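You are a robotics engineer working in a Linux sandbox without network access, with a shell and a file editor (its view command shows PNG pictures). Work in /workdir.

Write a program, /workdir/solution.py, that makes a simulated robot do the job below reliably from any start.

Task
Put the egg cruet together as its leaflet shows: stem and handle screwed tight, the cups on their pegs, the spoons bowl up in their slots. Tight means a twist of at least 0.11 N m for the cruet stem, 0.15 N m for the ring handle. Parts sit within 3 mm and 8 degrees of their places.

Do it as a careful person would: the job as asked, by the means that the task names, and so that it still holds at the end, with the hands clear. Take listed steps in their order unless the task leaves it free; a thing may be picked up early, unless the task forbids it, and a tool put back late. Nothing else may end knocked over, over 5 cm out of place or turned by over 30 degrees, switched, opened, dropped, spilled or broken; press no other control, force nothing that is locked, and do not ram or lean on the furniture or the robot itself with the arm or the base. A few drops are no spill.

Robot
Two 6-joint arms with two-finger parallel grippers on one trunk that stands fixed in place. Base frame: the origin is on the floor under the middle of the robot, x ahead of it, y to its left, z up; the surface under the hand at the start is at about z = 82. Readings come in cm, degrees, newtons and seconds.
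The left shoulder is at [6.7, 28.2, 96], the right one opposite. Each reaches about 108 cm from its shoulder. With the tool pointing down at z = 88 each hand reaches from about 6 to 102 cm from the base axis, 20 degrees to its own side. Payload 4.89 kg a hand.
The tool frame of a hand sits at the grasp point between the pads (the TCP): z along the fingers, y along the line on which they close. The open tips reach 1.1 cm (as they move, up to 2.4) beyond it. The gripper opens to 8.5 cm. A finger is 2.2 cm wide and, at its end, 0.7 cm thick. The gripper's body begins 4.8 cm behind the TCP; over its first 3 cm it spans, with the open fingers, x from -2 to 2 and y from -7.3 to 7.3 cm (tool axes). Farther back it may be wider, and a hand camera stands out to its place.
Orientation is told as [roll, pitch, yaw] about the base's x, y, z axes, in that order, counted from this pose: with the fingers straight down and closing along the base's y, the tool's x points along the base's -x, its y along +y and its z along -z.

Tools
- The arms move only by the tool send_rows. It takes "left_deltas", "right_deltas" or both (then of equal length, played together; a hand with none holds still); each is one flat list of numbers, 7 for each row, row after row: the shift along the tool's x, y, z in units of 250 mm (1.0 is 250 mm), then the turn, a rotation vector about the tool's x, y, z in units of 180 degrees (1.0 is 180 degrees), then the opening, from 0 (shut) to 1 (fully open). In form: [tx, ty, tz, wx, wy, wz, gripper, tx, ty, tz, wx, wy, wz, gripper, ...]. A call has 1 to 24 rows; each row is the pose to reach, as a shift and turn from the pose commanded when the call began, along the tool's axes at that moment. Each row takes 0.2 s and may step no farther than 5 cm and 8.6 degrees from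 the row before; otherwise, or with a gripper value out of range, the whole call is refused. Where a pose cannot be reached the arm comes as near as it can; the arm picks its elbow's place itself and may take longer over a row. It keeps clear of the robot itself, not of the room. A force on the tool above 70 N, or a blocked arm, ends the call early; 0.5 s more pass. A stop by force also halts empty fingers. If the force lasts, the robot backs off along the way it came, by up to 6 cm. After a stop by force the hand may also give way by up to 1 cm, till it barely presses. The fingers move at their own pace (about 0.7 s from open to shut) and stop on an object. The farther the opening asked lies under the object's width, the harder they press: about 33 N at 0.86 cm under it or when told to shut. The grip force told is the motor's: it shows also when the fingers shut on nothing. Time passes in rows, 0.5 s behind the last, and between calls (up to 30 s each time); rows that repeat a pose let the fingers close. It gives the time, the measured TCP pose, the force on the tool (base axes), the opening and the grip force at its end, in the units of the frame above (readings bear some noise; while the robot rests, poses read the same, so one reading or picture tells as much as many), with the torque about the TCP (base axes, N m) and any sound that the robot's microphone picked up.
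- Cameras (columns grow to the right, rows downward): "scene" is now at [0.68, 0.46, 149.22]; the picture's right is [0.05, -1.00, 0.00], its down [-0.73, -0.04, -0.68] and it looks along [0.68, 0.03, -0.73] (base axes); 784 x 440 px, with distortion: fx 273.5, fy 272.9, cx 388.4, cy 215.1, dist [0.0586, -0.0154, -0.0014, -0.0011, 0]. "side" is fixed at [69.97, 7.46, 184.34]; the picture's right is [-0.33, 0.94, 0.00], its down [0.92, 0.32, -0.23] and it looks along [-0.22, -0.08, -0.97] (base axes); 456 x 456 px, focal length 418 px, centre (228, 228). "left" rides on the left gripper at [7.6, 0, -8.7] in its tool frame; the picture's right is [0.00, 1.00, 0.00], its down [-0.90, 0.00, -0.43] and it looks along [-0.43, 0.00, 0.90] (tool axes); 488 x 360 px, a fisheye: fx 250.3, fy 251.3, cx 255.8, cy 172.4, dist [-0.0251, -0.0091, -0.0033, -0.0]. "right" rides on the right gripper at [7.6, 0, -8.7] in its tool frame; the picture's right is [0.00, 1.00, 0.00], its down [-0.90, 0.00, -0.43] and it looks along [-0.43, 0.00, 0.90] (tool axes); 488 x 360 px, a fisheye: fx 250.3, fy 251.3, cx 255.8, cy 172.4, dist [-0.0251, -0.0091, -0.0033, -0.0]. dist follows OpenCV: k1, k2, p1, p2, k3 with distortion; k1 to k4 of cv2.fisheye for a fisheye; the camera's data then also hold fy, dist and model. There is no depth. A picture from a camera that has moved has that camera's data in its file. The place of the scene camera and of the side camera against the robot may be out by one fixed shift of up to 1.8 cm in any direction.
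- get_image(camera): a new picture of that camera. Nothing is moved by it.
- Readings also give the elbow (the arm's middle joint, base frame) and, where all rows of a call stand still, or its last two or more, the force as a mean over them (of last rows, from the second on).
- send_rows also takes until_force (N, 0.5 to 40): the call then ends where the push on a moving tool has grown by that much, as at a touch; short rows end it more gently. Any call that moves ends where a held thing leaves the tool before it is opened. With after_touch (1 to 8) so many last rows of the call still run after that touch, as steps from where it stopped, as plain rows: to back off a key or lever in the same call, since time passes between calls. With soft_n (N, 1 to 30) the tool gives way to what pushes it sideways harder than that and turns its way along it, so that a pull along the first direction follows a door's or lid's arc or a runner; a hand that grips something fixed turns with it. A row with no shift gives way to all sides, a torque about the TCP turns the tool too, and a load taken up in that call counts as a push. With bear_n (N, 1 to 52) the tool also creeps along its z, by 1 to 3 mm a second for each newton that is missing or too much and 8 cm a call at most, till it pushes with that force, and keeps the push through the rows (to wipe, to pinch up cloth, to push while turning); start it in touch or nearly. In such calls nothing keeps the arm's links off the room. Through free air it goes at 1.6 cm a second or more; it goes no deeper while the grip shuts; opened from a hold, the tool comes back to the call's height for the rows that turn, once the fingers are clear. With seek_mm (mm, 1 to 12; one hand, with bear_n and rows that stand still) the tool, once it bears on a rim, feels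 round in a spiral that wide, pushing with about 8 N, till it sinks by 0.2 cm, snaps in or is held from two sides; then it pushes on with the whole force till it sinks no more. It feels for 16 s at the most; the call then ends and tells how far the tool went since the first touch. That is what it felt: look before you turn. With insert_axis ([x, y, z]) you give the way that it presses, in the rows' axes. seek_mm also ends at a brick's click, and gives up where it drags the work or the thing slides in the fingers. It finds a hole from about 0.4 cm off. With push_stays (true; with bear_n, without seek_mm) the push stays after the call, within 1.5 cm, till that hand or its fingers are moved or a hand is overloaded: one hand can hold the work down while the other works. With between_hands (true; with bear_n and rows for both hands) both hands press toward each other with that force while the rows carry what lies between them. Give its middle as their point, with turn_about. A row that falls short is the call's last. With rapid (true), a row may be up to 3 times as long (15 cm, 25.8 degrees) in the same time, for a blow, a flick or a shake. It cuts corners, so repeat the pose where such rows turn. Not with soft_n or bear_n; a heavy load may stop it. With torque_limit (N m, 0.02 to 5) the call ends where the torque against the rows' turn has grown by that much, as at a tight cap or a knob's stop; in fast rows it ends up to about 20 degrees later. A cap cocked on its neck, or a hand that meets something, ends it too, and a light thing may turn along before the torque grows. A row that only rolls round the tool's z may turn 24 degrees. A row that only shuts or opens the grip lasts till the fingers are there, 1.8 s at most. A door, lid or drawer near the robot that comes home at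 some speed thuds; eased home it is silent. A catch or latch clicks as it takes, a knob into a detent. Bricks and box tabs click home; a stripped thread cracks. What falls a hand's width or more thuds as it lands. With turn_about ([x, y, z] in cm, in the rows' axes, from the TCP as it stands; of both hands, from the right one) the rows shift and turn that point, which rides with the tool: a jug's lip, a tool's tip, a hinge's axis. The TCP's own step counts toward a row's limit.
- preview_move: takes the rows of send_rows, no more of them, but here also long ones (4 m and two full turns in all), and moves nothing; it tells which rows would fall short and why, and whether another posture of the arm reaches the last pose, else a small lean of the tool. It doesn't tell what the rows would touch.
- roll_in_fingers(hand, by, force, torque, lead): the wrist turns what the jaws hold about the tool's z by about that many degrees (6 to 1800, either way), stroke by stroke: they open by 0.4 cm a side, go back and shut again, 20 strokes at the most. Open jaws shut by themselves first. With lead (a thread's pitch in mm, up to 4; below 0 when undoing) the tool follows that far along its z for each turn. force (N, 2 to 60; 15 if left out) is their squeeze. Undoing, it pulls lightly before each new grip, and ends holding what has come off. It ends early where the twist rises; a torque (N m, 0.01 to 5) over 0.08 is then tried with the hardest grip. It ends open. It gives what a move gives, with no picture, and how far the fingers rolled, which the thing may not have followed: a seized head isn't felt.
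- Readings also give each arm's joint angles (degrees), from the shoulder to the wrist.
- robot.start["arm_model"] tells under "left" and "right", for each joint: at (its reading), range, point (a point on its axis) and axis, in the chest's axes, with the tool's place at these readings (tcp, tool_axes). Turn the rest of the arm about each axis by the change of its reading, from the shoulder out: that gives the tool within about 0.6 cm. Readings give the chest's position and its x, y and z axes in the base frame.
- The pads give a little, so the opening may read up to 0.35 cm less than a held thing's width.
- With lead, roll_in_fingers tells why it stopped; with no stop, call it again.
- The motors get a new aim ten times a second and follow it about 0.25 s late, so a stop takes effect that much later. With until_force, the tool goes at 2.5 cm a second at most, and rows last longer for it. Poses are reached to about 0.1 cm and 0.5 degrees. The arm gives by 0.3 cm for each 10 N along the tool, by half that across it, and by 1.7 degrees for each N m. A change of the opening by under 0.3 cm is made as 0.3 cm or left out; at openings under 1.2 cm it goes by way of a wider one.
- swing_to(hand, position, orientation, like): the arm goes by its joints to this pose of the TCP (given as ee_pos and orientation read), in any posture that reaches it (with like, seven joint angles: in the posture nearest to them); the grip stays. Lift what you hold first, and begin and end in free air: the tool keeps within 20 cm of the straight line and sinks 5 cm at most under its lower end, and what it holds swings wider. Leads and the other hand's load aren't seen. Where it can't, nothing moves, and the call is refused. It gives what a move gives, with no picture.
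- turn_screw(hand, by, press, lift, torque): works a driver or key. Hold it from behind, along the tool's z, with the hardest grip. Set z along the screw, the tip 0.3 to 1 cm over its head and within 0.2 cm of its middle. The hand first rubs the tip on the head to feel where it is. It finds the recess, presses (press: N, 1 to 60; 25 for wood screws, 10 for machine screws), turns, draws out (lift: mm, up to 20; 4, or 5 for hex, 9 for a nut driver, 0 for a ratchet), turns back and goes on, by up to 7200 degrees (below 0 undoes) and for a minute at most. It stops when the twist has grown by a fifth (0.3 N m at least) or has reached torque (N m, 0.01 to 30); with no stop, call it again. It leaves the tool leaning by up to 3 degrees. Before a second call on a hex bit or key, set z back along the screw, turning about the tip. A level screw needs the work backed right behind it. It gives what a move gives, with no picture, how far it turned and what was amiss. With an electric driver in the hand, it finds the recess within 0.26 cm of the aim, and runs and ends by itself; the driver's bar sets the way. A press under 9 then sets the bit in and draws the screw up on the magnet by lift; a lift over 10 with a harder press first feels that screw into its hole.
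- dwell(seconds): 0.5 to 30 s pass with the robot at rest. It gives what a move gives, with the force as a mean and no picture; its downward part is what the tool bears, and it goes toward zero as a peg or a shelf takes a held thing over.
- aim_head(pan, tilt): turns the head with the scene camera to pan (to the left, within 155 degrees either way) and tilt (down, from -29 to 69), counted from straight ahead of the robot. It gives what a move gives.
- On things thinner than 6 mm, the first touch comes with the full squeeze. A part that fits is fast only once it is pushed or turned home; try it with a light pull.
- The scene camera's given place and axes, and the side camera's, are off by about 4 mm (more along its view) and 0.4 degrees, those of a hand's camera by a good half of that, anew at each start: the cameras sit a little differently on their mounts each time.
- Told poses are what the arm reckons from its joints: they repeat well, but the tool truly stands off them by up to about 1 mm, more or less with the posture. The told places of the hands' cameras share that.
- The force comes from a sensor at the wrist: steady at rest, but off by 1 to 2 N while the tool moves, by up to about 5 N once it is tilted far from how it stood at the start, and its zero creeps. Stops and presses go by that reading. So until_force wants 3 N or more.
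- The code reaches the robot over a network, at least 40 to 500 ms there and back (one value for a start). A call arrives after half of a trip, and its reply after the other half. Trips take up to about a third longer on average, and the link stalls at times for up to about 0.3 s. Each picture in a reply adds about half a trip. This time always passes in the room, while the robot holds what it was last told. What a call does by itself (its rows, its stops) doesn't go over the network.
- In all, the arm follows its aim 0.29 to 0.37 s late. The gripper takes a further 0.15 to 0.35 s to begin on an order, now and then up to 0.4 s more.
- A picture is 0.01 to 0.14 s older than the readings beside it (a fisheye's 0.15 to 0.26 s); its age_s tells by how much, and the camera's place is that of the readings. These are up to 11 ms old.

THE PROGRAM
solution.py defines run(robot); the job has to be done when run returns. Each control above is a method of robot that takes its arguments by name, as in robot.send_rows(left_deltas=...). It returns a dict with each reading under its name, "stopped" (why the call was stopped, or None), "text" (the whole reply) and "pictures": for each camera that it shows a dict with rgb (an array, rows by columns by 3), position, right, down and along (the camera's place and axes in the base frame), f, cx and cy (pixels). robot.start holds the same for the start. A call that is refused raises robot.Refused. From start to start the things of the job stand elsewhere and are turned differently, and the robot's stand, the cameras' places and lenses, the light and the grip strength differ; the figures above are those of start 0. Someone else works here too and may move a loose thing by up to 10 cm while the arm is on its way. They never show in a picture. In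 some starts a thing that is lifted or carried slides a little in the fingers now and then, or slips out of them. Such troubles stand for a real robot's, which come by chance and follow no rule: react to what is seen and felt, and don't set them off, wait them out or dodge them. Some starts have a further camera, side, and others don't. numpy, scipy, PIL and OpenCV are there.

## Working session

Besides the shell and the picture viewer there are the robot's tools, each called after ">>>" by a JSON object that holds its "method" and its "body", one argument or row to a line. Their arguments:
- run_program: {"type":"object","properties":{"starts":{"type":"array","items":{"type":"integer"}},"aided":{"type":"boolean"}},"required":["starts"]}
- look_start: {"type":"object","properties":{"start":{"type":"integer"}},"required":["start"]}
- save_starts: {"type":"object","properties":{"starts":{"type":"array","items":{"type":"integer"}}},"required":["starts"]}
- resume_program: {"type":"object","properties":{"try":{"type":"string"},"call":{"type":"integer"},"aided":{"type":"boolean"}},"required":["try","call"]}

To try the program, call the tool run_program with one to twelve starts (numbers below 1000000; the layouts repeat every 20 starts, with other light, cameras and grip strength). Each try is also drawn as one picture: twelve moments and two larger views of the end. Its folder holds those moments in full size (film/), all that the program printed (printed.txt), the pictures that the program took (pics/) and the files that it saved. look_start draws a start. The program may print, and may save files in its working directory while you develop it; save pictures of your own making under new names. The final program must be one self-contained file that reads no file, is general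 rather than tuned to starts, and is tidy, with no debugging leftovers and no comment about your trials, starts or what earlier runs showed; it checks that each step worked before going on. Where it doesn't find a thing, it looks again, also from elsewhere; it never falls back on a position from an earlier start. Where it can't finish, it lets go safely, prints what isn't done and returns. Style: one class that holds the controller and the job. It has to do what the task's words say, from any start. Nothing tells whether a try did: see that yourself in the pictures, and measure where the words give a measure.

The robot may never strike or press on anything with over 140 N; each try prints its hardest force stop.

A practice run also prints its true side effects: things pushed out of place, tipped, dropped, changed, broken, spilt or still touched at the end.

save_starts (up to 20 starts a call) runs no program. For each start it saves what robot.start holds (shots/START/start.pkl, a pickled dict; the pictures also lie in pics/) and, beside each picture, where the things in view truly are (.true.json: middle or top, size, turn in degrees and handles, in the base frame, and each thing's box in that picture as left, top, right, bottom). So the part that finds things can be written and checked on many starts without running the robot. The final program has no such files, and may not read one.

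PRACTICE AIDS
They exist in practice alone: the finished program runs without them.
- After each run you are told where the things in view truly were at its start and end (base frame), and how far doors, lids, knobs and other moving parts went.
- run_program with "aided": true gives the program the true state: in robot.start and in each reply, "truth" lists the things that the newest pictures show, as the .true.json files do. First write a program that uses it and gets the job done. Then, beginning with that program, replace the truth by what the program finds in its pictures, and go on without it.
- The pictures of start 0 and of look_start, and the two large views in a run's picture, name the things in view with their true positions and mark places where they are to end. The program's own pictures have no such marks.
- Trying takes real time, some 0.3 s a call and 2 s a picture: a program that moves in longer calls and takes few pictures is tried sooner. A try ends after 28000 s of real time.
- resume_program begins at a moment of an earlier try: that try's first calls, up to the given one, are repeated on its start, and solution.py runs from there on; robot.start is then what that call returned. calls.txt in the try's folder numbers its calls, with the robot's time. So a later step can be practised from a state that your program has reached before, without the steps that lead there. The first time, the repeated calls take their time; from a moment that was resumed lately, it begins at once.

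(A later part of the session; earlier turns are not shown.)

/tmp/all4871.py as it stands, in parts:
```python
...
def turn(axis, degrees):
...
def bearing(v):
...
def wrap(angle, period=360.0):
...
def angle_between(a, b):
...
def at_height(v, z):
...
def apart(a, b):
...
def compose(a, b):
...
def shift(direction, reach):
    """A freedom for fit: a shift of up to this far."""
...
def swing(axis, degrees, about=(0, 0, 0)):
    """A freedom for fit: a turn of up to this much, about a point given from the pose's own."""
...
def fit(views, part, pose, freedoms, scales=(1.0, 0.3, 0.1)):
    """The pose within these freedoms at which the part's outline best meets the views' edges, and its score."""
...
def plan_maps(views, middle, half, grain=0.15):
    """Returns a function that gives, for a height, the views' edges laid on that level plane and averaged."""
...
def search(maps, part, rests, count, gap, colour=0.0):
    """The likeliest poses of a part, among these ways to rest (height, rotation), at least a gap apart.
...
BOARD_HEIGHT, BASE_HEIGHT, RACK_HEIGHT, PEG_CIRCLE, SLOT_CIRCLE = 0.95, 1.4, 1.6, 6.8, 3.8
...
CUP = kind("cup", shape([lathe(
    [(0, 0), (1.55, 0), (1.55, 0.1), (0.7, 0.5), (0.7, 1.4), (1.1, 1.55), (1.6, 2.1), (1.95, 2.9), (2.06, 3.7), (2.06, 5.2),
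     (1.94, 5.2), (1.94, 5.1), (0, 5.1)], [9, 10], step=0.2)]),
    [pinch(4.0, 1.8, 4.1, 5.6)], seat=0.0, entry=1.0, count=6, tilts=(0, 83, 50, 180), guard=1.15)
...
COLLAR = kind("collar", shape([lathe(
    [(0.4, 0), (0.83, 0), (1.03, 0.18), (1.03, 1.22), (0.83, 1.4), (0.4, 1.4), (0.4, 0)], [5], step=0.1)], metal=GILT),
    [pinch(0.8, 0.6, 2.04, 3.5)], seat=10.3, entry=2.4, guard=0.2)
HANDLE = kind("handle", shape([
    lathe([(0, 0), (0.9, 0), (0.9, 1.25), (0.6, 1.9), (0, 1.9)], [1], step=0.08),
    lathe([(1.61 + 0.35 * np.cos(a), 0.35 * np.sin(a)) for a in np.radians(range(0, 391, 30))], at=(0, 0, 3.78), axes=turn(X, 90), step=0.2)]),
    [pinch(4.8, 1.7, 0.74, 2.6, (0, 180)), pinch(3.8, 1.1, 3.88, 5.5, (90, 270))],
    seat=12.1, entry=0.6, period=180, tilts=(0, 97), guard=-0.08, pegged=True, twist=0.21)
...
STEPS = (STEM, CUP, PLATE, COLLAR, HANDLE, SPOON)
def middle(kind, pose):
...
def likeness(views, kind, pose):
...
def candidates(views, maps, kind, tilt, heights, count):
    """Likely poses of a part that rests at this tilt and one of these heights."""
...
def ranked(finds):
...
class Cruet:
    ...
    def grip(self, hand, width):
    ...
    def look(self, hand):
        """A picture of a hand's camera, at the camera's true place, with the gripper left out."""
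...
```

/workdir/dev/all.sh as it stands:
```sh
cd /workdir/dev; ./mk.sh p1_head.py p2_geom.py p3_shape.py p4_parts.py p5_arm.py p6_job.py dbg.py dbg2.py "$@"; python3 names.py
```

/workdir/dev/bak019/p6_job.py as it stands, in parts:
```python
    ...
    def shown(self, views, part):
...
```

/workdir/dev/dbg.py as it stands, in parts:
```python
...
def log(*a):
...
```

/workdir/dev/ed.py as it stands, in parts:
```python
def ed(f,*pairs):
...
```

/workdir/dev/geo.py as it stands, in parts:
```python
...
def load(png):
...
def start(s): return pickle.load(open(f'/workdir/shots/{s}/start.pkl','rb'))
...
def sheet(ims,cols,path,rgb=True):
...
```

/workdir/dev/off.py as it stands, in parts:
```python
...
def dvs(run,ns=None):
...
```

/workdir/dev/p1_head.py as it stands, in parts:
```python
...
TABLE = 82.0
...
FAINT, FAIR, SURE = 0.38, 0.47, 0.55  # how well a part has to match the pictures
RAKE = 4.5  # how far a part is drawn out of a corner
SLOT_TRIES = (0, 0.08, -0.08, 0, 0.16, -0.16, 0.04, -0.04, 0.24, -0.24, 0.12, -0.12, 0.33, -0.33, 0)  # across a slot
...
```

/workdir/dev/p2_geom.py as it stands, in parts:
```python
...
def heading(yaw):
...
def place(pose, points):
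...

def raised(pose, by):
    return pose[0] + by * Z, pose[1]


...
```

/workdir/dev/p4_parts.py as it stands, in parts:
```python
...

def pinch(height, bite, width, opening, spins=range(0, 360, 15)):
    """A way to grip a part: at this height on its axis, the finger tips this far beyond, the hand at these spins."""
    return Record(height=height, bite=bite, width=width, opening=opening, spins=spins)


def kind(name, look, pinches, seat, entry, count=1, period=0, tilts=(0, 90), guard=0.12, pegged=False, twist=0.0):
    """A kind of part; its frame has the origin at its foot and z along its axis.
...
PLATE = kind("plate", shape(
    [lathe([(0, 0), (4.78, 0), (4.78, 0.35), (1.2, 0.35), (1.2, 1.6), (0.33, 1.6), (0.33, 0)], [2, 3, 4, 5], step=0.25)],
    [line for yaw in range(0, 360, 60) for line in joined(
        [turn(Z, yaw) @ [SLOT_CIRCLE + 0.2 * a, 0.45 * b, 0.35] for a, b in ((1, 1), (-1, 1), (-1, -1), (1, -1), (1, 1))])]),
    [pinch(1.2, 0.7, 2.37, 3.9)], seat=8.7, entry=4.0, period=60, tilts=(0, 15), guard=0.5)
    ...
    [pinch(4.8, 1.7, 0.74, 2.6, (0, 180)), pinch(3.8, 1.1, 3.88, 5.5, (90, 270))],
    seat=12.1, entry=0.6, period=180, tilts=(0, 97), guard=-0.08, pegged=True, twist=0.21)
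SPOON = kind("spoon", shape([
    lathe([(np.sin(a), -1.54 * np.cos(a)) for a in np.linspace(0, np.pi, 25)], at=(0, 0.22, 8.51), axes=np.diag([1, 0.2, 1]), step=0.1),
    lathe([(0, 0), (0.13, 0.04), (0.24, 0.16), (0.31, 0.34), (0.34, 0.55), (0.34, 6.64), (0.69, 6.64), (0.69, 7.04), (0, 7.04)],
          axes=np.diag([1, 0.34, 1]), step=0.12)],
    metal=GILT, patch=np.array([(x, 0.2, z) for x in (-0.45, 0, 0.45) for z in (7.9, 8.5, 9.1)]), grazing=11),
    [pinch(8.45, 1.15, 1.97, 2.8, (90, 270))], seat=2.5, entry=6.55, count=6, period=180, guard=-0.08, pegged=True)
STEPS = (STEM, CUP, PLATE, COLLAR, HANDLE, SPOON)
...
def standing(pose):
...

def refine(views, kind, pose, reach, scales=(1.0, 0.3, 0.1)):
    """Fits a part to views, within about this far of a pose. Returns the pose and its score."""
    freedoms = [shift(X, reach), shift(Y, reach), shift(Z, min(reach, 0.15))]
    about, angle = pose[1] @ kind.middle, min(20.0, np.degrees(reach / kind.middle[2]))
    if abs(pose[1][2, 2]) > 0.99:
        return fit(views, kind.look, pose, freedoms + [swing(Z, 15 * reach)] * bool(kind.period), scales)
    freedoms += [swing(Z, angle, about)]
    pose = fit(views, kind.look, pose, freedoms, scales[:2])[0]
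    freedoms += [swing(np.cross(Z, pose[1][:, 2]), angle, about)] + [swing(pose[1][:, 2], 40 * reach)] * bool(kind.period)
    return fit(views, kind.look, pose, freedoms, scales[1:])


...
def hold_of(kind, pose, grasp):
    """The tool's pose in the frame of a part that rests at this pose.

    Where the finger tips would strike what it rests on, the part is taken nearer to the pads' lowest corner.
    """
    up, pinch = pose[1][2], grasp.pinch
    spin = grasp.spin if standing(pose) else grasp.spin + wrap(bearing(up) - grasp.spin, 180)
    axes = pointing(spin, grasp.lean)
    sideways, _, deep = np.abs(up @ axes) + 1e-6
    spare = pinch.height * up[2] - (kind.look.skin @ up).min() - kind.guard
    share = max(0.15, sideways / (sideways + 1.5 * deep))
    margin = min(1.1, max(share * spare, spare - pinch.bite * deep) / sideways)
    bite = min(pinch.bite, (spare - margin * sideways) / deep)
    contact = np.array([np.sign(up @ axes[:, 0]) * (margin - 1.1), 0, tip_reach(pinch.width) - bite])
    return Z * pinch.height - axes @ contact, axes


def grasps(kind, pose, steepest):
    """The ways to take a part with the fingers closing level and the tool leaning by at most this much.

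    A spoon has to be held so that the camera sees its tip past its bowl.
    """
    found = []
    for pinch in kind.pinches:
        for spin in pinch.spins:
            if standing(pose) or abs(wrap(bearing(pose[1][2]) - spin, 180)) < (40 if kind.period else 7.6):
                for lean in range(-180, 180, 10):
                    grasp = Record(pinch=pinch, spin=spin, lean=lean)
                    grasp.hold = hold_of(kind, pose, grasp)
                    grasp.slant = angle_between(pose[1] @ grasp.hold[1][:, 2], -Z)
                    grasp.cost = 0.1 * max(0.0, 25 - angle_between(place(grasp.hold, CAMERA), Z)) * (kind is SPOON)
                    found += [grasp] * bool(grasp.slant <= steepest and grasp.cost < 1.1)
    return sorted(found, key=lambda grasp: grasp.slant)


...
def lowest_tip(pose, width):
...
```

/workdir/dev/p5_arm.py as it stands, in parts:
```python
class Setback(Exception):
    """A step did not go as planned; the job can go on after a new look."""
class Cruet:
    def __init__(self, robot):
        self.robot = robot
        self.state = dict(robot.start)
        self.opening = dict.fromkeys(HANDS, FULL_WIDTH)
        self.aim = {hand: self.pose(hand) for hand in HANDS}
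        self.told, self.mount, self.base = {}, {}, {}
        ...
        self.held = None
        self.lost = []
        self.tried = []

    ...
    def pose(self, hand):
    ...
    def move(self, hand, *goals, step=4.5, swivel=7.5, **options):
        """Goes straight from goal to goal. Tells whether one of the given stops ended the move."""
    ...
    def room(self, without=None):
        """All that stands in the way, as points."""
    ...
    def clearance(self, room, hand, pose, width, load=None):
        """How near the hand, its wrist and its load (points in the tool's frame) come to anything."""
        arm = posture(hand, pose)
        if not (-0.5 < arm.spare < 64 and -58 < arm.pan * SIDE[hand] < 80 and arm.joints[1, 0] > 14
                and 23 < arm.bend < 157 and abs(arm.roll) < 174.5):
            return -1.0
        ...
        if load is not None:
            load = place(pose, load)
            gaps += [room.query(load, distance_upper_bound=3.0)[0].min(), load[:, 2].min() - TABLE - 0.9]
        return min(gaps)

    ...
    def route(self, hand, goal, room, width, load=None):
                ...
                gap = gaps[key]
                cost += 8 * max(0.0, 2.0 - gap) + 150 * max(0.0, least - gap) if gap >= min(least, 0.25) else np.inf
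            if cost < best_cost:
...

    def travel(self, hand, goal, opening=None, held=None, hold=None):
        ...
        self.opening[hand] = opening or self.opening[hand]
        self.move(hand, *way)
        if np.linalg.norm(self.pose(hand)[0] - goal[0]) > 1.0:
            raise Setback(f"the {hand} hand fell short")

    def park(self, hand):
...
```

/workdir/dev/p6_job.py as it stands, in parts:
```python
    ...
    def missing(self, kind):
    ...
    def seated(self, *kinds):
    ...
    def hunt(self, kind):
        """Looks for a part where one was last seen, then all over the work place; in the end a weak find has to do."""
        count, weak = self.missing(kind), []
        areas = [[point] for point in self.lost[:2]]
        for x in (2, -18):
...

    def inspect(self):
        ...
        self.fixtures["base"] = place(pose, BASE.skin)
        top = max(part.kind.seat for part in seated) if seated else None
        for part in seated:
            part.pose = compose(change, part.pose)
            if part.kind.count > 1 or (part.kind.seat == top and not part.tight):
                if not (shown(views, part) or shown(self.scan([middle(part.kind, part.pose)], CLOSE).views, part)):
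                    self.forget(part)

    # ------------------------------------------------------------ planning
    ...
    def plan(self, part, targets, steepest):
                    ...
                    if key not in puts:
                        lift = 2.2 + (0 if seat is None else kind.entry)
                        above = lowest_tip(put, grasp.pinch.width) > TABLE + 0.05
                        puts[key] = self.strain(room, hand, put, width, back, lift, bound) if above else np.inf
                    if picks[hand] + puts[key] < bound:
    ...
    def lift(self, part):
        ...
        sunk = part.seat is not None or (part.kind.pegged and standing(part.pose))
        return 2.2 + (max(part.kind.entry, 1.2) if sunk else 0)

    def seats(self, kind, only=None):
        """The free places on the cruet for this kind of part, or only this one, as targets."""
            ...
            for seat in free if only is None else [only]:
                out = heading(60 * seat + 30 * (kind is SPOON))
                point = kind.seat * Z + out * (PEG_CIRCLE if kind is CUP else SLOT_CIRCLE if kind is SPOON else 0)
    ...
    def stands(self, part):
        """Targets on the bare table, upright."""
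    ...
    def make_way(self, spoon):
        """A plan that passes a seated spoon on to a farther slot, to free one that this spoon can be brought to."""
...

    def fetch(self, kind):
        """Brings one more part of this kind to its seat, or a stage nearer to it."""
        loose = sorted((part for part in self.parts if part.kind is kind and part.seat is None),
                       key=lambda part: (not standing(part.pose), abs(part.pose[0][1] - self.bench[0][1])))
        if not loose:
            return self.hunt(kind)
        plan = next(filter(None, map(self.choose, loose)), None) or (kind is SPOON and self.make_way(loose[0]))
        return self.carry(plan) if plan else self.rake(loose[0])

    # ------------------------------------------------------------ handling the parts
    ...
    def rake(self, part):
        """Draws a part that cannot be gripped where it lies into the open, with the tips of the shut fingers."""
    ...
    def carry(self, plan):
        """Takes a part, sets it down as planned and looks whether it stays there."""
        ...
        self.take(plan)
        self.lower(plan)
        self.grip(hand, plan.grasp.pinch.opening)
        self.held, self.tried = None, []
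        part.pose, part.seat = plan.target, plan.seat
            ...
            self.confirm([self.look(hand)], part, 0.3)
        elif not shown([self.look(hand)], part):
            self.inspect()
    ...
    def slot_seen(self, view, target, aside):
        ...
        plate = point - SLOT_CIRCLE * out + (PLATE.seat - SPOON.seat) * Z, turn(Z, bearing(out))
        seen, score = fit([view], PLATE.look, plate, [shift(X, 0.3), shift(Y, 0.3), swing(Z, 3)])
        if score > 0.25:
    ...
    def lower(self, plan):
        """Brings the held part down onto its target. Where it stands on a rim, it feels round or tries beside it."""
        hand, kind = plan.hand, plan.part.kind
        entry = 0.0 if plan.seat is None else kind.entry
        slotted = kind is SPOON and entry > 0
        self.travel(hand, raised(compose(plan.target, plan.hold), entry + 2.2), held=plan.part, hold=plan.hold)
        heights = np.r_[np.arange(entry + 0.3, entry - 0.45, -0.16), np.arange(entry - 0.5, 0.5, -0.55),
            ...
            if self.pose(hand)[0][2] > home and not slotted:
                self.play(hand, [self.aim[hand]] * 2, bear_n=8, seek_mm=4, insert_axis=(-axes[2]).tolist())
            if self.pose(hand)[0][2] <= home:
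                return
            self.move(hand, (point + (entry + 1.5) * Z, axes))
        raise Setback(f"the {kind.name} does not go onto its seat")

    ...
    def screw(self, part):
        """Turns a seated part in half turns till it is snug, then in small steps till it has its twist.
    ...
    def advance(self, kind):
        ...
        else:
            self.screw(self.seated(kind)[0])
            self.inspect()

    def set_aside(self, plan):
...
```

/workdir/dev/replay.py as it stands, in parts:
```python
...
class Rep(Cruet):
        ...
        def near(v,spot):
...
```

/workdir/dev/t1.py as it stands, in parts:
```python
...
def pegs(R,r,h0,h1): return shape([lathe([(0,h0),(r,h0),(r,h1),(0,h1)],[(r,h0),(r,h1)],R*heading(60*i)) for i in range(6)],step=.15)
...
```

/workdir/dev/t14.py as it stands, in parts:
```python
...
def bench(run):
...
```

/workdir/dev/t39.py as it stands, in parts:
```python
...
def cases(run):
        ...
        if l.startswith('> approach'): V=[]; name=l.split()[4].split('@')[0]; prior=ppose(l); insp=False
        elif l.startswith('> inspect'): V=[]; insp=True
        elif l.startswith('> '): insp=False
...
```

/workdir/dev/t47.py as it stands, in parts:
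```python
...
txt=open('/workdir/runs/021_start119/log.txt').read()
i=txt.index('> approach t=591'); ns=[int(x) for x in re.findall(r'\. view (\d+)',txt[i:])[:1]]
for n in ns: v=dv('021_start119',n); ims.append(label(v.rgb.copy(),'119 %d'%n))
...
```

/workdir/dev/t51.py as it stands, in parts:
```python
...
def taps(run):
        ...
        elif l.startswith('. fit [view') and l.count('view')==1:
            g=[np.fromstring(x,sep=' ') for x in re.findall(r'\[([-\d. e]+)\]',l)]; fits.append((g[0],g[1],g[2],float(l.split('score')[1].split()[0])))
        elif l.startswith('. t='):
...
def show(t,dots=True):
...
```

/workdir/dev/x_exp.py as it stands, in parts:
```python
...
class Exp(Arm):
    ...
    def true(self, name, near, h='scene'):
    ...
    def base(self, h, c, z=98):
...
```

```bash
cd /workdir/dev; cat > t52.py <<'E'
from t51 import *
T=taps('021_start115'); S=[T[i] for i in (0,4,19,23,36,45)]
sheet([show(t) for t in S]+[show(t,False) for t in S],6,'/workdir/v/a.png')
E
python3 t52.py; ./L 021_115 430 900 '(plate|base moved|> screw|TEXT)' 170 | grep -v "^> \(take\|approach\)" | head -30; grep -A3 "TRUE hold1 spoon" ../runs/021_start115/log.txt | grep "fit" | cut -c1-170 | sed -n '1,3p;20,22p'
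```

```text
. TEXT the right tool went since the first touch: [-0.1 0.03 -1.04]
> fetch t=455 plate
> carry t=455 {hand=right part=plate@<[73.75 11.49 82.82] x[1. 0.04 0.]>
. TRUE confirm plate true-model [0.01 0 -0.05] tilt 0/0 yaw -88.0/2
> lower t=468 {hand=right part=plate@<[73.69 11.5 82.95] x[1. 0.04 0.]>
. TRUE hold0 plate true-model [0.09 -0.1 -0.03] tilt 0/0 yaw -148.0/-58
. TEXT the right tool went since the first touch: [-0.07 -0.09 -0.04]
. shown plate 0 [0.52]
. TRUE shown plate true-model [-0.16 -0.1 0.] tilt 0/0 yaw -155.0/-58
> screw t=545 handle@<[80.33 -7.01 95.5] x[0.47 0.88 0.]>
. base moved [-0.3 -0.04 0.] turned 0.5 None
. base moved [-0.01 0 0.] turned 0.1 None
     . fit [view74] <[80.08 -7.04 92.1 ] z[0. 0. 1.] x[-1.    0.01  0.  ]> moved [ 0.02 -0.    0.  ] score 0.51 [0.51]
     . fit [view75] <[80.08 -7.04 92.1 ] z[0. 0. 1.] x[-1.    0.01  0.  ]> moved [0.03 0.   0.  ] score 0.49 [0.49]
     . fit [view76] <[80.08 -7.04 92.1 ] z[0. 0. 1.] x[-1. -0.  0.]> moved [ 0.02 -0.01  0.  ] score 0.52 [0.52]
     . fit [view102] <[80.01 -7.06 92.1 ] z[0. 0. 1.] x[-1.    0.02  0.  ]> moved [-0.   -0.02  0.  ] score 0.47 [0.47]
     . fit [view103] <[80.09 -7.07 92.1 ] z[0. 0. 1.] x[-0.99 -0.12  0.  ]> moved [ 0.08 -0.03  0.  ] score 0.38 [0.38]
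     . fit [view104] <[80.07 -7.07 92.1 ] z[0. 0. 1.] x[-0.99 -0.12  0.  ]> moved [ 0.05 -0.03  0.  ] score 0.38 [0.38]
```

View /workdir/v/a.png

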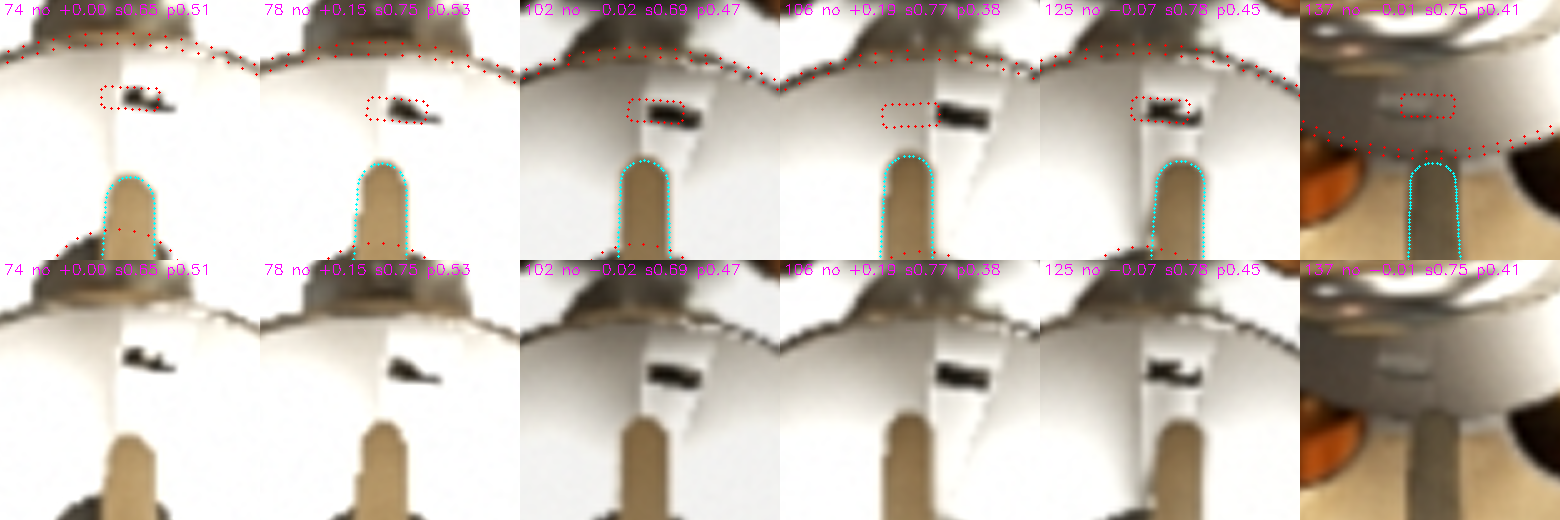

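```bash
cd /workdir/dev; ./L 021_115 420 515 '^(\. t=|\. TRUE|\. TEXT|> (carry|steer))' 170 | grep -v "^> \(take\|approach\)" | head -40; for d in ../runs/0{19,21}_*; do echo -n "${d: -3} "; grep "TRUE hold0 plate\|TRUE shown plate" $d/log.txt | sed 's/.*true-model//' | tr -s ' \n' ' '; echo " seeks: $(grep -c 'seek_mm' $d/log.txt)"; done
```

```text
. t=421.1 r n=17 [60.48 -1.36 87.94] [2.4 49.4 -41.7] F [1.9 3.4 -1.5] Tz 0.37 w 4.2
. TRUE hold0 cup true-model [0.06 0.05 -0.11] tilt 3/0 yaw -25.0/-134
> steer t=421 right <[60.78 -0.71 86.57] z[-0.53 0.55 -0.65] x[-0.47 0.44 0.76]> [-2.38 -0.1 3.57] inf
. t=422.8 r n=3 [60.77 -0.65 86.56] [2.2 49.4 -43.1] F [2.0 2.7 -1.2] Tz 0.33 w 4.2
. t=424.3 r n=10 {until_force: 4} [60.78 -0.68 86.28] [2.2 49.5 -43.2] F [1.7 2.8 0.0] Tz 0.26 w 4.2 STOP5 force
. t=425.7 r n=1 [60.78 -0.68 86.28] [2.2 49.5 -43.1] F [1.4 2.8 -0.1] Tz 0.25 w 5.68
. t=427.3 r n=4 [63.57 -3.57 89.69] [2.2 49.4 -43.1] F [2.3 3.5 -1.1] Tz 0.36 w 5.68
. TRUE confirm cup true-model [0.07 -0.16 0.] tilt 0/0 yaw -27.0/-135
> carry t=427 {hand=right part=cup@<[59.95 0.12 82.] x[-0.71 -0.71 0.]>
. t=430.8 r n=8 [59.52 0.53 94.43] [0.1 0.1 -39.9] F [0.2 0.2 -0.6] Tz 0.0 w 8.51
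. t=434.1 r n=11 [59.16 -0.3 91.35] [-0.1 -10.2 30.2] F [-0.6 -0.3 -0.2] Tz -0.01 w 5.63
. TRUE confirm cup true-model [0.12 -0.01 0.] tilt 0/0 yaw -27.0/-135
. t=437.4 r n=11 {until_force: 5} [59.91 0.15 86.4] [-0.1 -10.2 30.1] F [-0.3 -0.5 0.1] Tz 0.02 w 5.63
. t=439.7 r n=1 [59.92 0.15 86.45] [-0.1 -10.2 30.1] F [-0.7 -0.5 -0.1] Tz 0.02 w 4.16
. t=441.1 r n=3 [59.88 0.16 88.62] [-0.1 -10.2 30.1] F [-0.9 -0.6 -1.2] Tz -0.01 w 4.16
. t=445.4 r n=16 [86.04 -3.41 91.06] [0.0 -10.4 2.6] F [-0.4 -0.6 0.2] Tz 0.03 w 4.16
. TRUE hold0 cup true-model [0.07 0 -0.01] tilt 0/0 yaw -54.0/-162
> steer t=445 right <[86.03 -3.38 89.3] z[0.18 0.01 -0.98] x[-0.98 -0.04 -0.18]> [0.7 0.01 4.4] 0.09
. t=447.1 r n=3 [86.05 -3.38 89.3] [0.0 -10.3 2.6] F [-0.3 -0.8 -0.2] Tz 0.02 w 4.16
. t=448.8 r n=12 {until_force: 4} [85.97 -3.32 88.99] [0.1 -10.3 2.6] F [-1.2 -1.1 0.7] Tz 0.06 w 4.16 STOP5 force
. t=451.8 r n=2 {bear_n: 8 seek_mm: 4} [85.91 -3.29 87.87] [0.2 -10.5 2.5] F [-0.8 -0.4 0.6] Tz 0.02 w 4.16 STOP stopped in row 2 (right hand): it sank and bears again or
. TEXT the right tool went since the first touch: [-0.1 0.03 -1.04]
. t=453.2 r n=1 [85.91 -3.29 87.87] [0.2 -10.5 2.5] F [-0.8 -0.7 -0.1] Tz 0.02 w 5.63
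. t=454.6 r n=3 [85.06 -3.34 92.74] [0.2 -10.5 2.5] F [-0.5 -0.5 0.1] Tz 0.0 w 5.63
. TRUE shown cup true-model [-0.12 0.08 0.] tilt 0/0 yaw -57.0/-163
> carry t=455 {hand=right part=plate@<[73.75 11.49 82.82] x[1. 0.04 0.]>
. t=459.1 r n=12 [73.22 11.73 92.46] [-0.2 0.2 -22.9] F [-0.1 0.0 -0.1] Tz 0.04 w 8.51
. t=462.5 r n=11 [73.75 11.49 88.34] [0.1 0.3 47.0] F [0.2 0.5 -0.3] Tz 0.01 w 3.92
. TRUE confirm plate true-model [0.01 0 -0.05] tilt 0/0 yaw -88.0/2
. t=464.7 r n=6 {until_force: 5} [73.69 11.52 85.86] [0.1 0.3 47.5] F [0.1 0.0 0.3] Tz 0.02 w 3.92
. t=466.3 r n=1 [73.69 11.52 85.86] [0.0 0.3 47.5] F [-0.1 0.0 0.4] Tz 0.02 w 2.35
. t=467.7 r n=3 [73.65 11.51 88.06] [0.1 0.3 47.5] F [0.0 -0.3 -0.8] Tz -0.01 w 2.35
. t=471.4 r n=14 [80.43 -7.0 101.24] [-0.1 0.3 -12.8] F [0.4 0.1 -1.0] Tz 0.0 w 2.35
. TRUE hold0 plate true-model [0.09 -0.1 -0.03] tilt 0/0 yaw -148.0/-58
> steer t=471 right <[80.38 -7. 99.46] z[-0.01 0 -1.] x[-0.98 0.22 0.01]> [0 0 2.91] 0.05
. t=473.2 r n=3 [80.41 -7.0 99.45] [-0.1 0.4 -12.7] F [0.1 -0.3 -0.4] Tz 0.03 w 2.35
. t=475.2 r n=18 {until_force: 4} [80.36 -6.98 98.86] [-0.1 0.5 -12.7] F [-1.9 -0.6 -1.2] Tz 0.01 w 2.35 STOP7 force
. t=486.6 r n=2 {bear_n: 8 seek_mm: 4} [80.28 -7.07 95.03] [0.4 0.1 -12.6] F [0.0 1.7 0.3] Tz 0.01 w 2.29 STOP stopped in row 2 (right hand): it sank and bears again or i
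. TEXT the right tool went since the first touch: [-0.07 -0.09 -0.04]
. t=488.0 r n=1 [80.27 -7.07 95.02] [0.4 0.0 -12.6] F [-0.4 -0.1 0.1] Tz 0.01 w 3.92
100  [ 0.01 0.04 -0.01] tilt 0/0 yaw -89.0/1 [0.02 0. 0. ] tilt 0/0 yaw -90.0/1  seeks: 2
101  [-0.02 -0.01 -0.06] tilt 0/0 yaw -152.0/-62 [ 0.02 -0.01 0. ] tilt 0/0 yaw -152.0/-62  seeks: 0
102  [-0.09 -0.03 -0.09] tilt 0/0 yaw 155.0/5 [-0.08 0.03 0. ] tilt 0/0 yaw 155.0/4  seeks: 0
103  [ 0.02 0.02 -0.01] tilt 0/0 yaw 144.0/-6 [-0.02 0.07 0. ] tilt 0/0 yaw 144.0/-6  seeks: 1
104  [-0.02 0.03 -0.02] tilt 0/0 yaw 143.0/-7 [ 0. 0.01 -0. ] tilt 0/0 yaw 143.0/-7  seeks: 0
105  [-0.03 -0.02 -0.11] tilt 0/0 yaw -90.0/2 [ 0.07 -0.07 0. ] tilt 0/0 yaw -90.0/3  seeks: 0
106  [-0.02 -0.03 -0.03] tilt 0/0 yaw 31.0/1 [ 0.01 -0.06 0. ] tilt 0/0 yaw 31.0/0  seeks: 0
108  [ 0.01 0.04 -0.02] tilt 0/0 yaw -147.0/-58 [ 0.03 0. -0. ] tilt 0/0 yaw -147.0/-58  seeks: 0
109  [-0. -0.06 -0.06] tilt 0/0 yaw -85.0/7 [-0.07 -0.16 0. ] tilt 0/0 yaw -85.0/7  seeks: 7
111  [ 0.05 0.01 -0.05] tilt 0/0 yaw -27.0/62 [-0.11 -0.11 0. ] tilt 0/0 yaw -26.0/62  seeks: 3
107  [-0.07 0.17 -0.05] tilt 0/0 yaw -29.0/61 [ 0.06 0.17 -0. ] tilt 0/0 yaw -29.0/61  seeks: 1
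110  [ 0.02 -0. -0.09] tilt 0/0 yaw -151.0/-1 [0.11 0.03 0. ] tilt 0/0 yaw -151.0/-1  seeks: 2
112  [ 0.02 0.01 -0.04] tilt 0/0 yaw -145.0/-55 [ 0.02 -0.02 0. ] tilt 0/0 yaw -145.0/-55  seeks: 2
113  [ 0.03 -0.15 -0.09] tilt 0/0 yaw -31.0/59 [-0.02 -0.06 0. ] tilt 0/0 yaw -31.0/59 [ 0.05 -0.06 0. ] tilt 0/0 yaw -31.0/59  seeks: 6
114  [ 0.1 -0.01 -0.09] tilt 0/0 yaw -155.0/-5 [ 0.06 -0.07 0. ] tilt 0/0 yaw -154.0/-5  seeks: 0
115  [ 0.09 -0.1 -0.03] tilt 0/0 yaw -148.0/-58 [-0.16 -0.1 0. ] tilt 0/0 yaw -155.0/-58  seeks: 5
116  [-0.03 0.04 -0.07] tilt 0/0 yaw -154.0/-3 [ 0. 0.04 -0. ] tilt 0/0 yaw -154.0/-4  seeks: 4
117  [0.08 0. 0. ] tilt 0/0 yaw -84.0/6 [-0.22 -0.19 0. ] tilt 0/0 yaw -84.0/6  seeks: 9
118  [ 0.02 0.08 -0.05] tilt 0/0 yaw -152.0/58 [ 0.06 -0.05 -0. ] tilt 0/0 yaw -152.0/57  seeks: 0
119  [ 0.01 0. -0.03] tilt 0/0 yaw -84.0/6 [0.05 0.01 0. ] tilt 0/0 yaw -84.0/6  seeks: 0
120  seeks: 5
121  [ 0.01 0.06 -0.05] tilt 0/0 yaw -92.0/-2 [ 0.03 -0.09 0. ] tilt 0/0 yaw -91.0/-2  seeks: 5
```

```bash
cd /workdir/dev; cat ed.py
python3 - <<'E'
from ed import ed
ed('p1_head.py','RAKE = 4.5','''HOVER = 2.5  # how far a part is kept over its place, which is also how far it may slide in the fingers
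RAKE = 4.5''')
ed('p2_geom.py','''def raised(pose, by):''','''def halfway(a, b):
    return (a[0] + b[0]) / 2, Rotation.from_matrix([a[1], b[1]]).mean().as_matrix()


def raised(pose, by):''')
ed('p4_parts.py','''def pinch(height, bite, width, opening, spins=range(0, 360, 15)):
    """A way to grip a part: at this height on its axis, the finger tips this far beyond, the hand at these spins."""
    return Record(height=height, bite=bite, width=width, opening=opening, spins=spins)''',
'''def pinch(height, bite, width, opening, spins=range(0, 360, 15), ahead=0.0):
    """A way to grip a part: at this height on its axis, the finger tips this far beyond, the hand at these spins.

    On a part that stands, the pads' middle is set ahead of the axis, toward the part's front.
    """
    return Record(height=height, bite=bite, width=width, opening=opening, spins=spins, ahead=ahead)''',
'[pinch(8.45, 1.15, 1.97, 2.8, (90, 270))]','[pinch(8.45, 1.15, 1.97, 2.8, (90, 270), 0.7)]',
'tilts=(0, 97), guard=-0.08','tilts=(0, 97, 84), guard=-0.08',
'return Z * pinch.height - axes @ contact, axes','return Z * pinch.height + Y * pinch.ahead * standing(pose) - axes @ contact, axes',
'for lean in range(-180, 180, 10):','for lean in range(-180, 180, 5 if kind is SPOON else 10):')
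ed('p5_arm.py','''        """How near the hand, its wrist and its load (points in the tool's frame) come to anything."""''',
'''        """How near the hand, its wrist and its load (points in the tool's frame) come to anything.

        What the load would meet after a slide in the fingers counts as fairly near.
        """''',
'''            load = place(pose, load)
            gaps += [room.query(load, distance_upper_bound=3.0)[0].min(), load[:, 2].min() - TABLE - 0.9]
''','''            held, slid = (min(room.query(points, distance_upper_bound=3.0)[0].min(), points[:, 2].min() - TABLE - 0.9)
                          for points in (place(pose, load), place(raised(pose, -HOVER), load)))
            gaps += [held, 1.1 + 0.6 * max(slid, 0.0)]
''',
'cost += 8 * max(0.0, 2.0 - gap)','cost += 12 * max(0.0, 2.0 - gap)',
'''        self.move(hand, *way)
        if np.linalg.norm(self.pose(hand)[0] - goal[0]) > 1.0:
            raise Setback(f"the {hand} hand fell short")
''','''        for corners, within in ((way, 0.4), ([goal], 1.0)):
            self.move(hand, *corners)
            self.aim[hand] = halfway(self.aim[hand], self.pose(hand))  # a stop leaves the commanded pose a little unsure
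            if np.linalg.norm(self.pose(hand)[0] - goal[0]) < within:
                return
        raise Setback(f"the {hand} hand fell short")
''',
'''        self.lost = []
''','''        self.lost, self.sought = [], 0
        self.skew = 0.0
''')
ed('p6_job.py','''                        lift = 2.2 + (0 if seat is None else kind.entry)
                        above = lowest_tip(put, grasp.pinch.width) > TABLE + 0.05
''','''                        lift = HOVER + (0 if seat is None else kind.entry)
                        above = lowest_tip(put, grasp.pinch.width) > TABLE + (0.05 if standing(target) else -0.3)
''',
'return 2.2 + (max','return HOVER + (max',
'entry + 2.2), held','entry + HOVER), held',
'out = heading(60 * seat + 30 * (kind is SPOON))','out = heading(60 * seat + (30 + self.skew) * (kind is SPOON))',
'''        count, weak = self.missing(kind), []
''','''        count, weak, self.sought = self.missing(kind), [], len(self.lost)
''')
E
grep -n "tight" p*.py
```

```text
def ed(f,*pairs):
    s=open(f).read()
    for a,b in zip(pairs[::2],pairs[1::2]):
        assert s.count(a)==1,(s.count(a),a)
        s=s.replace(a,b)
    open(f,'w').write(s)
p6_job.py:66:                self.parts.append(Record(kind=kind, pose=pose, seat=None, tight=False))
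p6_job.py:149:            if part.kind.count > 1 or (part.kind.seat == top and not part.tight):
p6_job.py:451:            while yaw > last + (-50 if snug else 3) and not part.tight:
p6_job.py:456:                    part.tight = twist > kind.twist - 0.04 and self.twist(hand, 3) - zero > kind.twist - 0.02
p6_job.py:465:            if part.tight:
p6_job.py:471:        raise Setback(f"the {kind.name} does not come tight")
p6_job.py:477:        return [kind for kind in STEPS if sum(part.tight or not kind.twist for part in self.seated(kind)) < kind.count]
```

```bash
cd /workdir/dev; python3 - <<'E'
from ed import ed
ed('p4_parts.py','''def refine(views, kind, pose, reach''','''def plate_skew(views, base):
    """How far the seated plate's slots are turned from midway between the base's pegs."""
    found = [fit(views, PLATE.look, compose(base, (PLATE.seat * Z, turn(Z, yaw))),
                 [shift(X, 0.2), shift(Y, 0.2), shift(Z, 0.2), swing(Z, 6)]) for yaw in range(0, 60, 10)]
    axes = max(found, key=lambda candidate: candidate[1])[0][1]
    return wrap(bearing(axes[:, 0] @ base[1]) - 30, 60)


def refine(views, kind, pose, reach''')
E
cat > t53.py <<'E'
from off import *
import re
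for r in sorted(glob.glob('/workdir/runs/021_*')+glob.glob('/workdir/runs/019_*')):
    run=os.path.basename(r); txt=open(r+'/log.txt').read()
    m=re.search(r'> screw t=\d+ handle',txt)
    if not m: continue
    i=txt.find('> inspect',m.start()); j=txt.find('base moved',i); seg=txt[i:j]
    ns=[int(x) for x in re.findall(r'\. view (\d+)',seg)][:3]; f=[l for l in seg.split('\n') if '. fit [view' in l][1]
    g=[np.fromstring(x,sep=' ') for x in re.findall(r'\[([-\d. e]+)\]',f)]; base=at_height(g[0],83.4),turn(Z,bearing(g[2])); V=dvs(run,ns)
    t=time.time(); found=[fit(V,PLATE.look,compose(base,(PLATE.seat*Z,turn(Z,yaw))),[shift(X,.2),shift(Y,.2),shift(Z,.2),swing(Z,6)]) for yaw in range(0,60,10)]
    print(run[-3:],'%.1f'%plate_skew(V,base),' '.join('%.0f:%.2f'%(wrap(bearing(p[1][:,0]@base[1])-30,60),s) for p,s in found),'%.1fs'%(time.time()-t))
E
python3 t53.py
```

```text
101 -0.9 27:0.45 -15:0.46 -15:0.46 -1:0.60 13:0.43 13:0.43 0.6s
102 -0.0 29:0.40 -15:0.42 -14:0.42 -0:0.56 14:0.41 14:0.41 0.5s
103 0.1 26:0.42 -14:0.43 -14:0.43 0:0.60 14:0.40 14:0.40 0.4s
104 -0.9 26:0.44 -15:0.41 -15:0.42 -1:0.60 14:0.44 13:0.44 0.5s
105 -2.7 -28:0.40 -17:0.42 -3:0.56 -3:0.56 12:0.42 24:0.40 0.5s
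106 -0.1 -26:0.40 -14:0.44 -14:0.44 -0:0.60 14:0.44 14:0.44 0.6s
108 0.6 -25:0.43 -13:0.44 -13:0.44 1:0.59 15:0.44 15:0.43 0.5s
109 -1.2 27:0.39 -16:0.42 -15:0.41 -1:0.53 13:0.41 13:0.41 0.5s
111 1.8 25:0.44 -13:0.43 -12:0.43 2:0.56 16:0.43 16:0.43 0.5s
107 -0.9 -30:0.43 -15:0.43 -15:0.43 -1:0.57 13:0.43 14:0.43 0.5s
110 -0.3 28:0.41 -14:0.42 -14:0.42 -0:0.60 14:0.42 14:0.42 0.5s
112 -0.3 -26:0.41 -14:0.40 -14:0.41 -0:0.57 14:0.42 14:0.42 0.5s
113 -0.4 28:0.41 -15:0.42 -15:0.42 -0:0.59 14:0.44 14:0.44 0.6s
114 -0.5 -28:0.41 -15:0.42 -15:0.42 -0:0.61 14:0.42 14:0.42 0.5s
115 -8.8 -23:0.42 -23:0.42 -9:0.56 6:0.41 6:0.41 21:0.42 0.6s
116 -0.2 29:0.42 -15:0.43 -14:0.43 -0:0.57 15:0.42 15:0.42 0.5s
117 0.3 25:0.39 -14:0.40 -13:0.40 0:0.57 14:0.41 15:0.41 0.5s
118 0.2 24:0.40 -14:0.40 -14:0.40 0:0.58 15:0.41 15:0.41 0.5s
119 -0.9 -23:0.41 -15:0.41 -15:0.41 -1:0.53 13:0.40 14:0.41 0.5s
121 -0.5 -27:0.41 -15:0.41 -15:0.41 -0:0.56 13:0.41 14:0.41 0.4s
```

```bash
cd /workdir/dev; python3 - <<'E'
from ed import ed
ed('p6_job.py','''        top = max(part.kind.seat for part in seated) if seated else None
        for part in seated:
            part.pose = compose(change, part.pose)
''','''        top = max(part.kind.seat for part in seated) if seated else None
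        for part in seated:
            part.pose = compose(change, part.pose)
            if part.kind is PLATE and not self.seated(SPOON):
                self.skew = plate_skew(views, pose)
                part.pose = compose(pose, (PLATE.seat * Z, turn(Z, 30 + self.skew)))
''',
'''    def fetch(self, kind):
        """Brings one more part of this kind to its seat, or a stage nearer to it."""
        loose = sorted((part for part in self.parts if part.kind is kind and part.seat is None),
                       key=lambda part: (not standing(part.pose), abs(part.pose[0][1] - self.bench[0][1])))
        if not loose:
            return self.hunt(kind)
        plan = next(filter(None, map(self.choose, loose)), None) or (kind is SPOON and self.make_way(loose[0]))
        return self.carry(plan) if plan else self.rake(loose[0])
''','''    def make_room(self, part):
        """A plan that takes the nearest seated cup off the base, where a fallen part lies hemmed in."""
        cups = sorted(self.seated(CUP), key=lambda cup: apart(cup.pose[0], middle(part.kind, part.pose)))
        return next(filter(None, (self.plan(cup, self.stands(cup), 32) for cup in cups[:2])), None)

    def fetch(self, kind):
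        """Brings one more part of this kind to its seat, or a stage nearer to it. What has fallen on the base goes first."""
        loose = sorted((part for part in self.parts if part.kind is kind and part.seat is None),
                       key=lambda part: (standing(part.pose) == (kind is SPOON), abs(part.pose[0][1] - self.bench[0][1])))
        if not loose or (self.missing(kind) and len(self.lost) > self.sought):
            return self.hunt(kind)
        fallen = [part for part in loose if apart(middle(kind, part.pose), self.base["right"][0]) < 10]
        loose = fallen or loose
        plan = next(filter(None, map(self.choose, loose)), None)
        if not plan and kind is SPOON:
            plan = next(filter(None, map(self.make_way, loose)), None)
        elif not plan and fallen and kind is CUP:
            plan = self.make_room(fallen[0])
        return self.carry(plan) if plan else self.rake(loose[0])
''',
'''        self.lower(plan)
        self.grip(hand, plan.grasp.pinch.opening)
''','''        smooth = self.lower(plan)
        self.grip(hand, plan.grasp.pinch.opening)
''',
'elif not shown([self.look(hand)], part):','elif part.kind is PLATE or not smooth or not shown([self.look(hand)], part):',
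'''        """Brings the held part down onto its target. Where it stands on a rim, it feels round or tries beside it."""
''','''        """Brings the held part down onto its target. Where it stands on a rim, it feels round or tries beside it.

        Tells whether all went so smoothly that the base cannot have been shifted.
        """
''',
'''        slotted = kind is SPOON and entry > 0
''','''        slotted, hold, felt = kind is SPOON and entry > 0, plan.hold, False
''',
'''insert_axis=(-axes[2]).tolist())
            if self.pose(hand)[0][2] <= home:
                return
''','''insert_axis=(-axes[2]).tolist())
                felt = True
            if self.pose(hand)[0][2] <= home:
                return not felt and np.linalg.norm(plan.hold[0] - hold[0]) < 1.0
''',
'''        return [kind for kind in STEPS if sum(part.tight or not kind.twist for part in self.seated(kind)) < kind.count]
''','''        askew = abs(self.skew) > 3 and not self.seated(COLLAR)
        return [kind for kind in STEPS if (kind is PLATE and askew)
                or sum(part.tight or not kind.twist for part in self.seated(kind)) < kind.count]
''',
'''        else:
            self.screw(self.seated(kind)[0])
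''','''        elif kind is PLATE:
            plan = self.plan(self.seated(PLATE)[0], self.seats(PLATE, 0), 32)
            if not plan:
                raise Setback("no way to set the plate straight")
            self.carry(plan)
        else:
            self.screw(self.seated(kind)[0])
''',
'shift(Y, 0.3), swing(Z, 3)])','shift(Y, 0.3), swing(Z, 2)])')
E
cat > t54.py <<'E'
from off import *
import re
def best(V,kind,tilts):
    c=np.mean([v.position+v.axes[:,2]*19 for v in V],0); maps=plan_maps(V,c,(9.5,9.5)); out=[]
    for tilt in tilts:
        t=time.time(); f=ranked([(likeness(V,kind,p),p) for p in candidates(V,maps,kind,tilt,(0,BOARD_HEIGHT),12)])[0]
        T=[x for x in V[1].truth if x['name']=='ring handle'][0]
        out.append('%d: %.2f off %.2f tilt %.0f/%s %.1fs'%(tilt,f[0],np.linalg.norm(middle(kind,f[1])-T['centre']),angle_between(f[1][1][:,2],Z),T['tilt'],time.time()-t))
    return out
for run in ('021_start116','021_start119','021_start114','021_start112'):
    txt=open(f'/workdir/runs/{run}/log.txt').read()
    for m in re.finditer(r'> examine t=\d+ handle \[\[',txt):
        ns=[int(x) for x in re.findall(r'\. view (\d+)',txt[m.start():m.start()+3000])][:3]
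        if 'view' in txt[m.start():].split('\n')[2]+txt[m.start():].split('\n')[3]: print(run[-3:],ns[0],best(dvs(run,ns),HANDLE,(97,84)),flush=True)
E
python3 t54.py
```

```text
116 14 ['97: 0.76 off 0.16 tilt 98/98 4.6s', '84: 0.76 off 0.16 tilt 97/98 4.2s']
116 65 ['97: 0.67 off 0.29 tilt 98/98 4.6s', '84: 0.68 off 0.31 tilt 97/98 4.1s']
116 71 ['97: 0.65 off 0.18 tilt 96/98 4.4s', '84: 0.51 off 0.39 tilt 84/98 4.0s']
116 77 ['97: 0.59 off 0.12 tilt 87/84 4.4s', '84: 0.66 off 0.24 tilt 83/84 4.0s']
116 85 ['97: 0.58 off 0.19 tilt 88/84 4.3s', '84: 0.59 off 0.17 tilt 87/84 3.9s']
116 97 ['97: 0.66 off 0.20 tilt 99/98 4.2s', '84: 0.53 off 0.26 tilt 82/98 4.0s']
116 103 ['97: 0.68 off 0.26 tilt 100/98 4.3s', '84: 0.52 off 0.26 tilt 86/98 4.3s']
119 15 ['97: 0.61 off 0.11 tilt 97/98 4.5s', '84: 0.60 off 0.11 tilt 97/98 4.1s']
119 70 ['97: 0.64 off 0.13 tilt 98/98 4.3s', '84: 0.63 off 0.11 tilt 97/98 4.1s']
119 76 ['97: 0.62 off 0.13 tilt 98/98 4.4s', '84: 0.52 off 0.50 tilt 89/98 3.9s']
119 82 ['97: 0.55 off 1.37 tilt 91/85 4.1s', '84: 0.60 off 0.28 tilt 85/85 4.1s']
119 90 ['97: 0.53 off 1.38 tilt 90/85 4.0s', '84: 0.58 off 0.27 tilt 87/85 3.6s']
119 104 ['97: 0.43 off 13.20 tilt 107/85 4.0s', '84: 0.41 off 12.88 tilt 93/85 3.7s']
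119 119 ['97: 0.41 off 26.79 tilt 85/85 4.0s', '84: 0.32 off 25.75 tilt 88/85 4.1s']
119 125 ['97: 0.43 off 13.23 tilt 107/85 4.4s', '84: 0.41 off 18.62 tilt 88/85 4.1s']
119 137 ['97: 0.63 off 0.14 tilt 99/98 4.5s', '84: 0.49 off 0.34 tilt 86/98 3.8s']
119 143 ['97: 0.64 off 0.15 tilt 97/98 4.6s', '84: 0.51 off 0.25 tilt 89/98 4.1s']
114 17 ['97: 0.69 off 0.12 tilt 99/98 4.5s', '84: 0.60 off 0.27 tilt 98/98 4.1s']
114 71 ['97: 0.62 off 0.17 tilt 99/98 4.5s', '84: 0.57 off 0.37 tilt 97/98 4.0s']
114 77 ['97: 0.64 off 0.19 tilt 97/98 4.4s', '84: 0.61 off 0.23 tilt 97/98 4.1s']
114 83 ['97: 0.63 off 0.13 tilt 85/84 4.5s', '84: 0.64 off 0.13 tilt 85/84 4.2s']
114 89 ['97: 0.68 off 0.13 tilt 99/98 4.5s', '84: 0.54 off 0.34 tilt 90/98 4.3s']
112 15 ['97: 0.71 off 0.08 tilt 96/98 4.4s', '84: 0.70 off 0.09 tilt 96/98 4.2s']
112 69 ['97: 0.66 off 0.12 tilt 100/106 4.4s', '84: 0.61 off 0.43 tilt 93/106 4.1s']
112 77 ['97: 0.65 off 0.11 tilt 101/108 4.4s', '84: 0.61 off 0.17 tilt 97/108 4.1s']
```

```bash
cd /workdir/dev; cat > t55.py <<'E'
import glob,pickle,os,json,numpy as np,collections
D=collections.defaultdict(dict)
for f in glob.glob('/workdir/runs/*/stock.pkl'):
    s=int(f.split('start')[1].split('/')[0]); D[s%20][s]=pickle.load(open(f,'rb'))['base']['right'][0][:2]
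for f in glob.glob('/workdir/shots/*/pics/*scene.true.json'):
    s=int(f.split('/')[3]); T=json.load(open(f)); T=T if isinstance(T,list) else T['things']
    for t in T:
        if 'base' in t['name']: D[s%20][s]=np.array(t['centre'][:2])
for k in sorted(D): print(k,' '.join('%d:(%.0f,%.0f)'%(s,*p) for s,p in sorted(D[k].items())))
E
python3 t55.py
```

```text
0 80:(61,-2) 100:(61,-2) 120:(61,-2)
1 61:(65,-21) 101:(65,-21) 121:(65,-21)
2 82:(68,-13) 102:(68,-13)
3 63:(63,-27) 83:(63,-27) 103:(63,-27)
4 84:(65,-11) 104:(65,-11)
5 65:(61,-7) 105:(61,-7)
6 66:(64,-7) 106:(64,-7)
7 67:(77,-8) 107:(77,-8)
8 68:(60,-9) 108:(60,-10)
9 89:(65,-5) 109:(65,-5)
10 90:(61,-19) 110:(61,-19)
11 71:(61,-7) 111:(61,-7)
12 92:(68,-3) 112:(68,-3)
13 73:(68,-9) 113:(68,-9)
14 94:(78,-7) 114:(78,-7)
15 75:(80,-7) 115:(80,-7)
16 96:(59,-23) 116:(59,-23)
17 97:(69,-6) 117:(69,-6)
18 78:(58,-17) 118:(58,-17)
19 99:(67,-1) 119:(67,-1)
```

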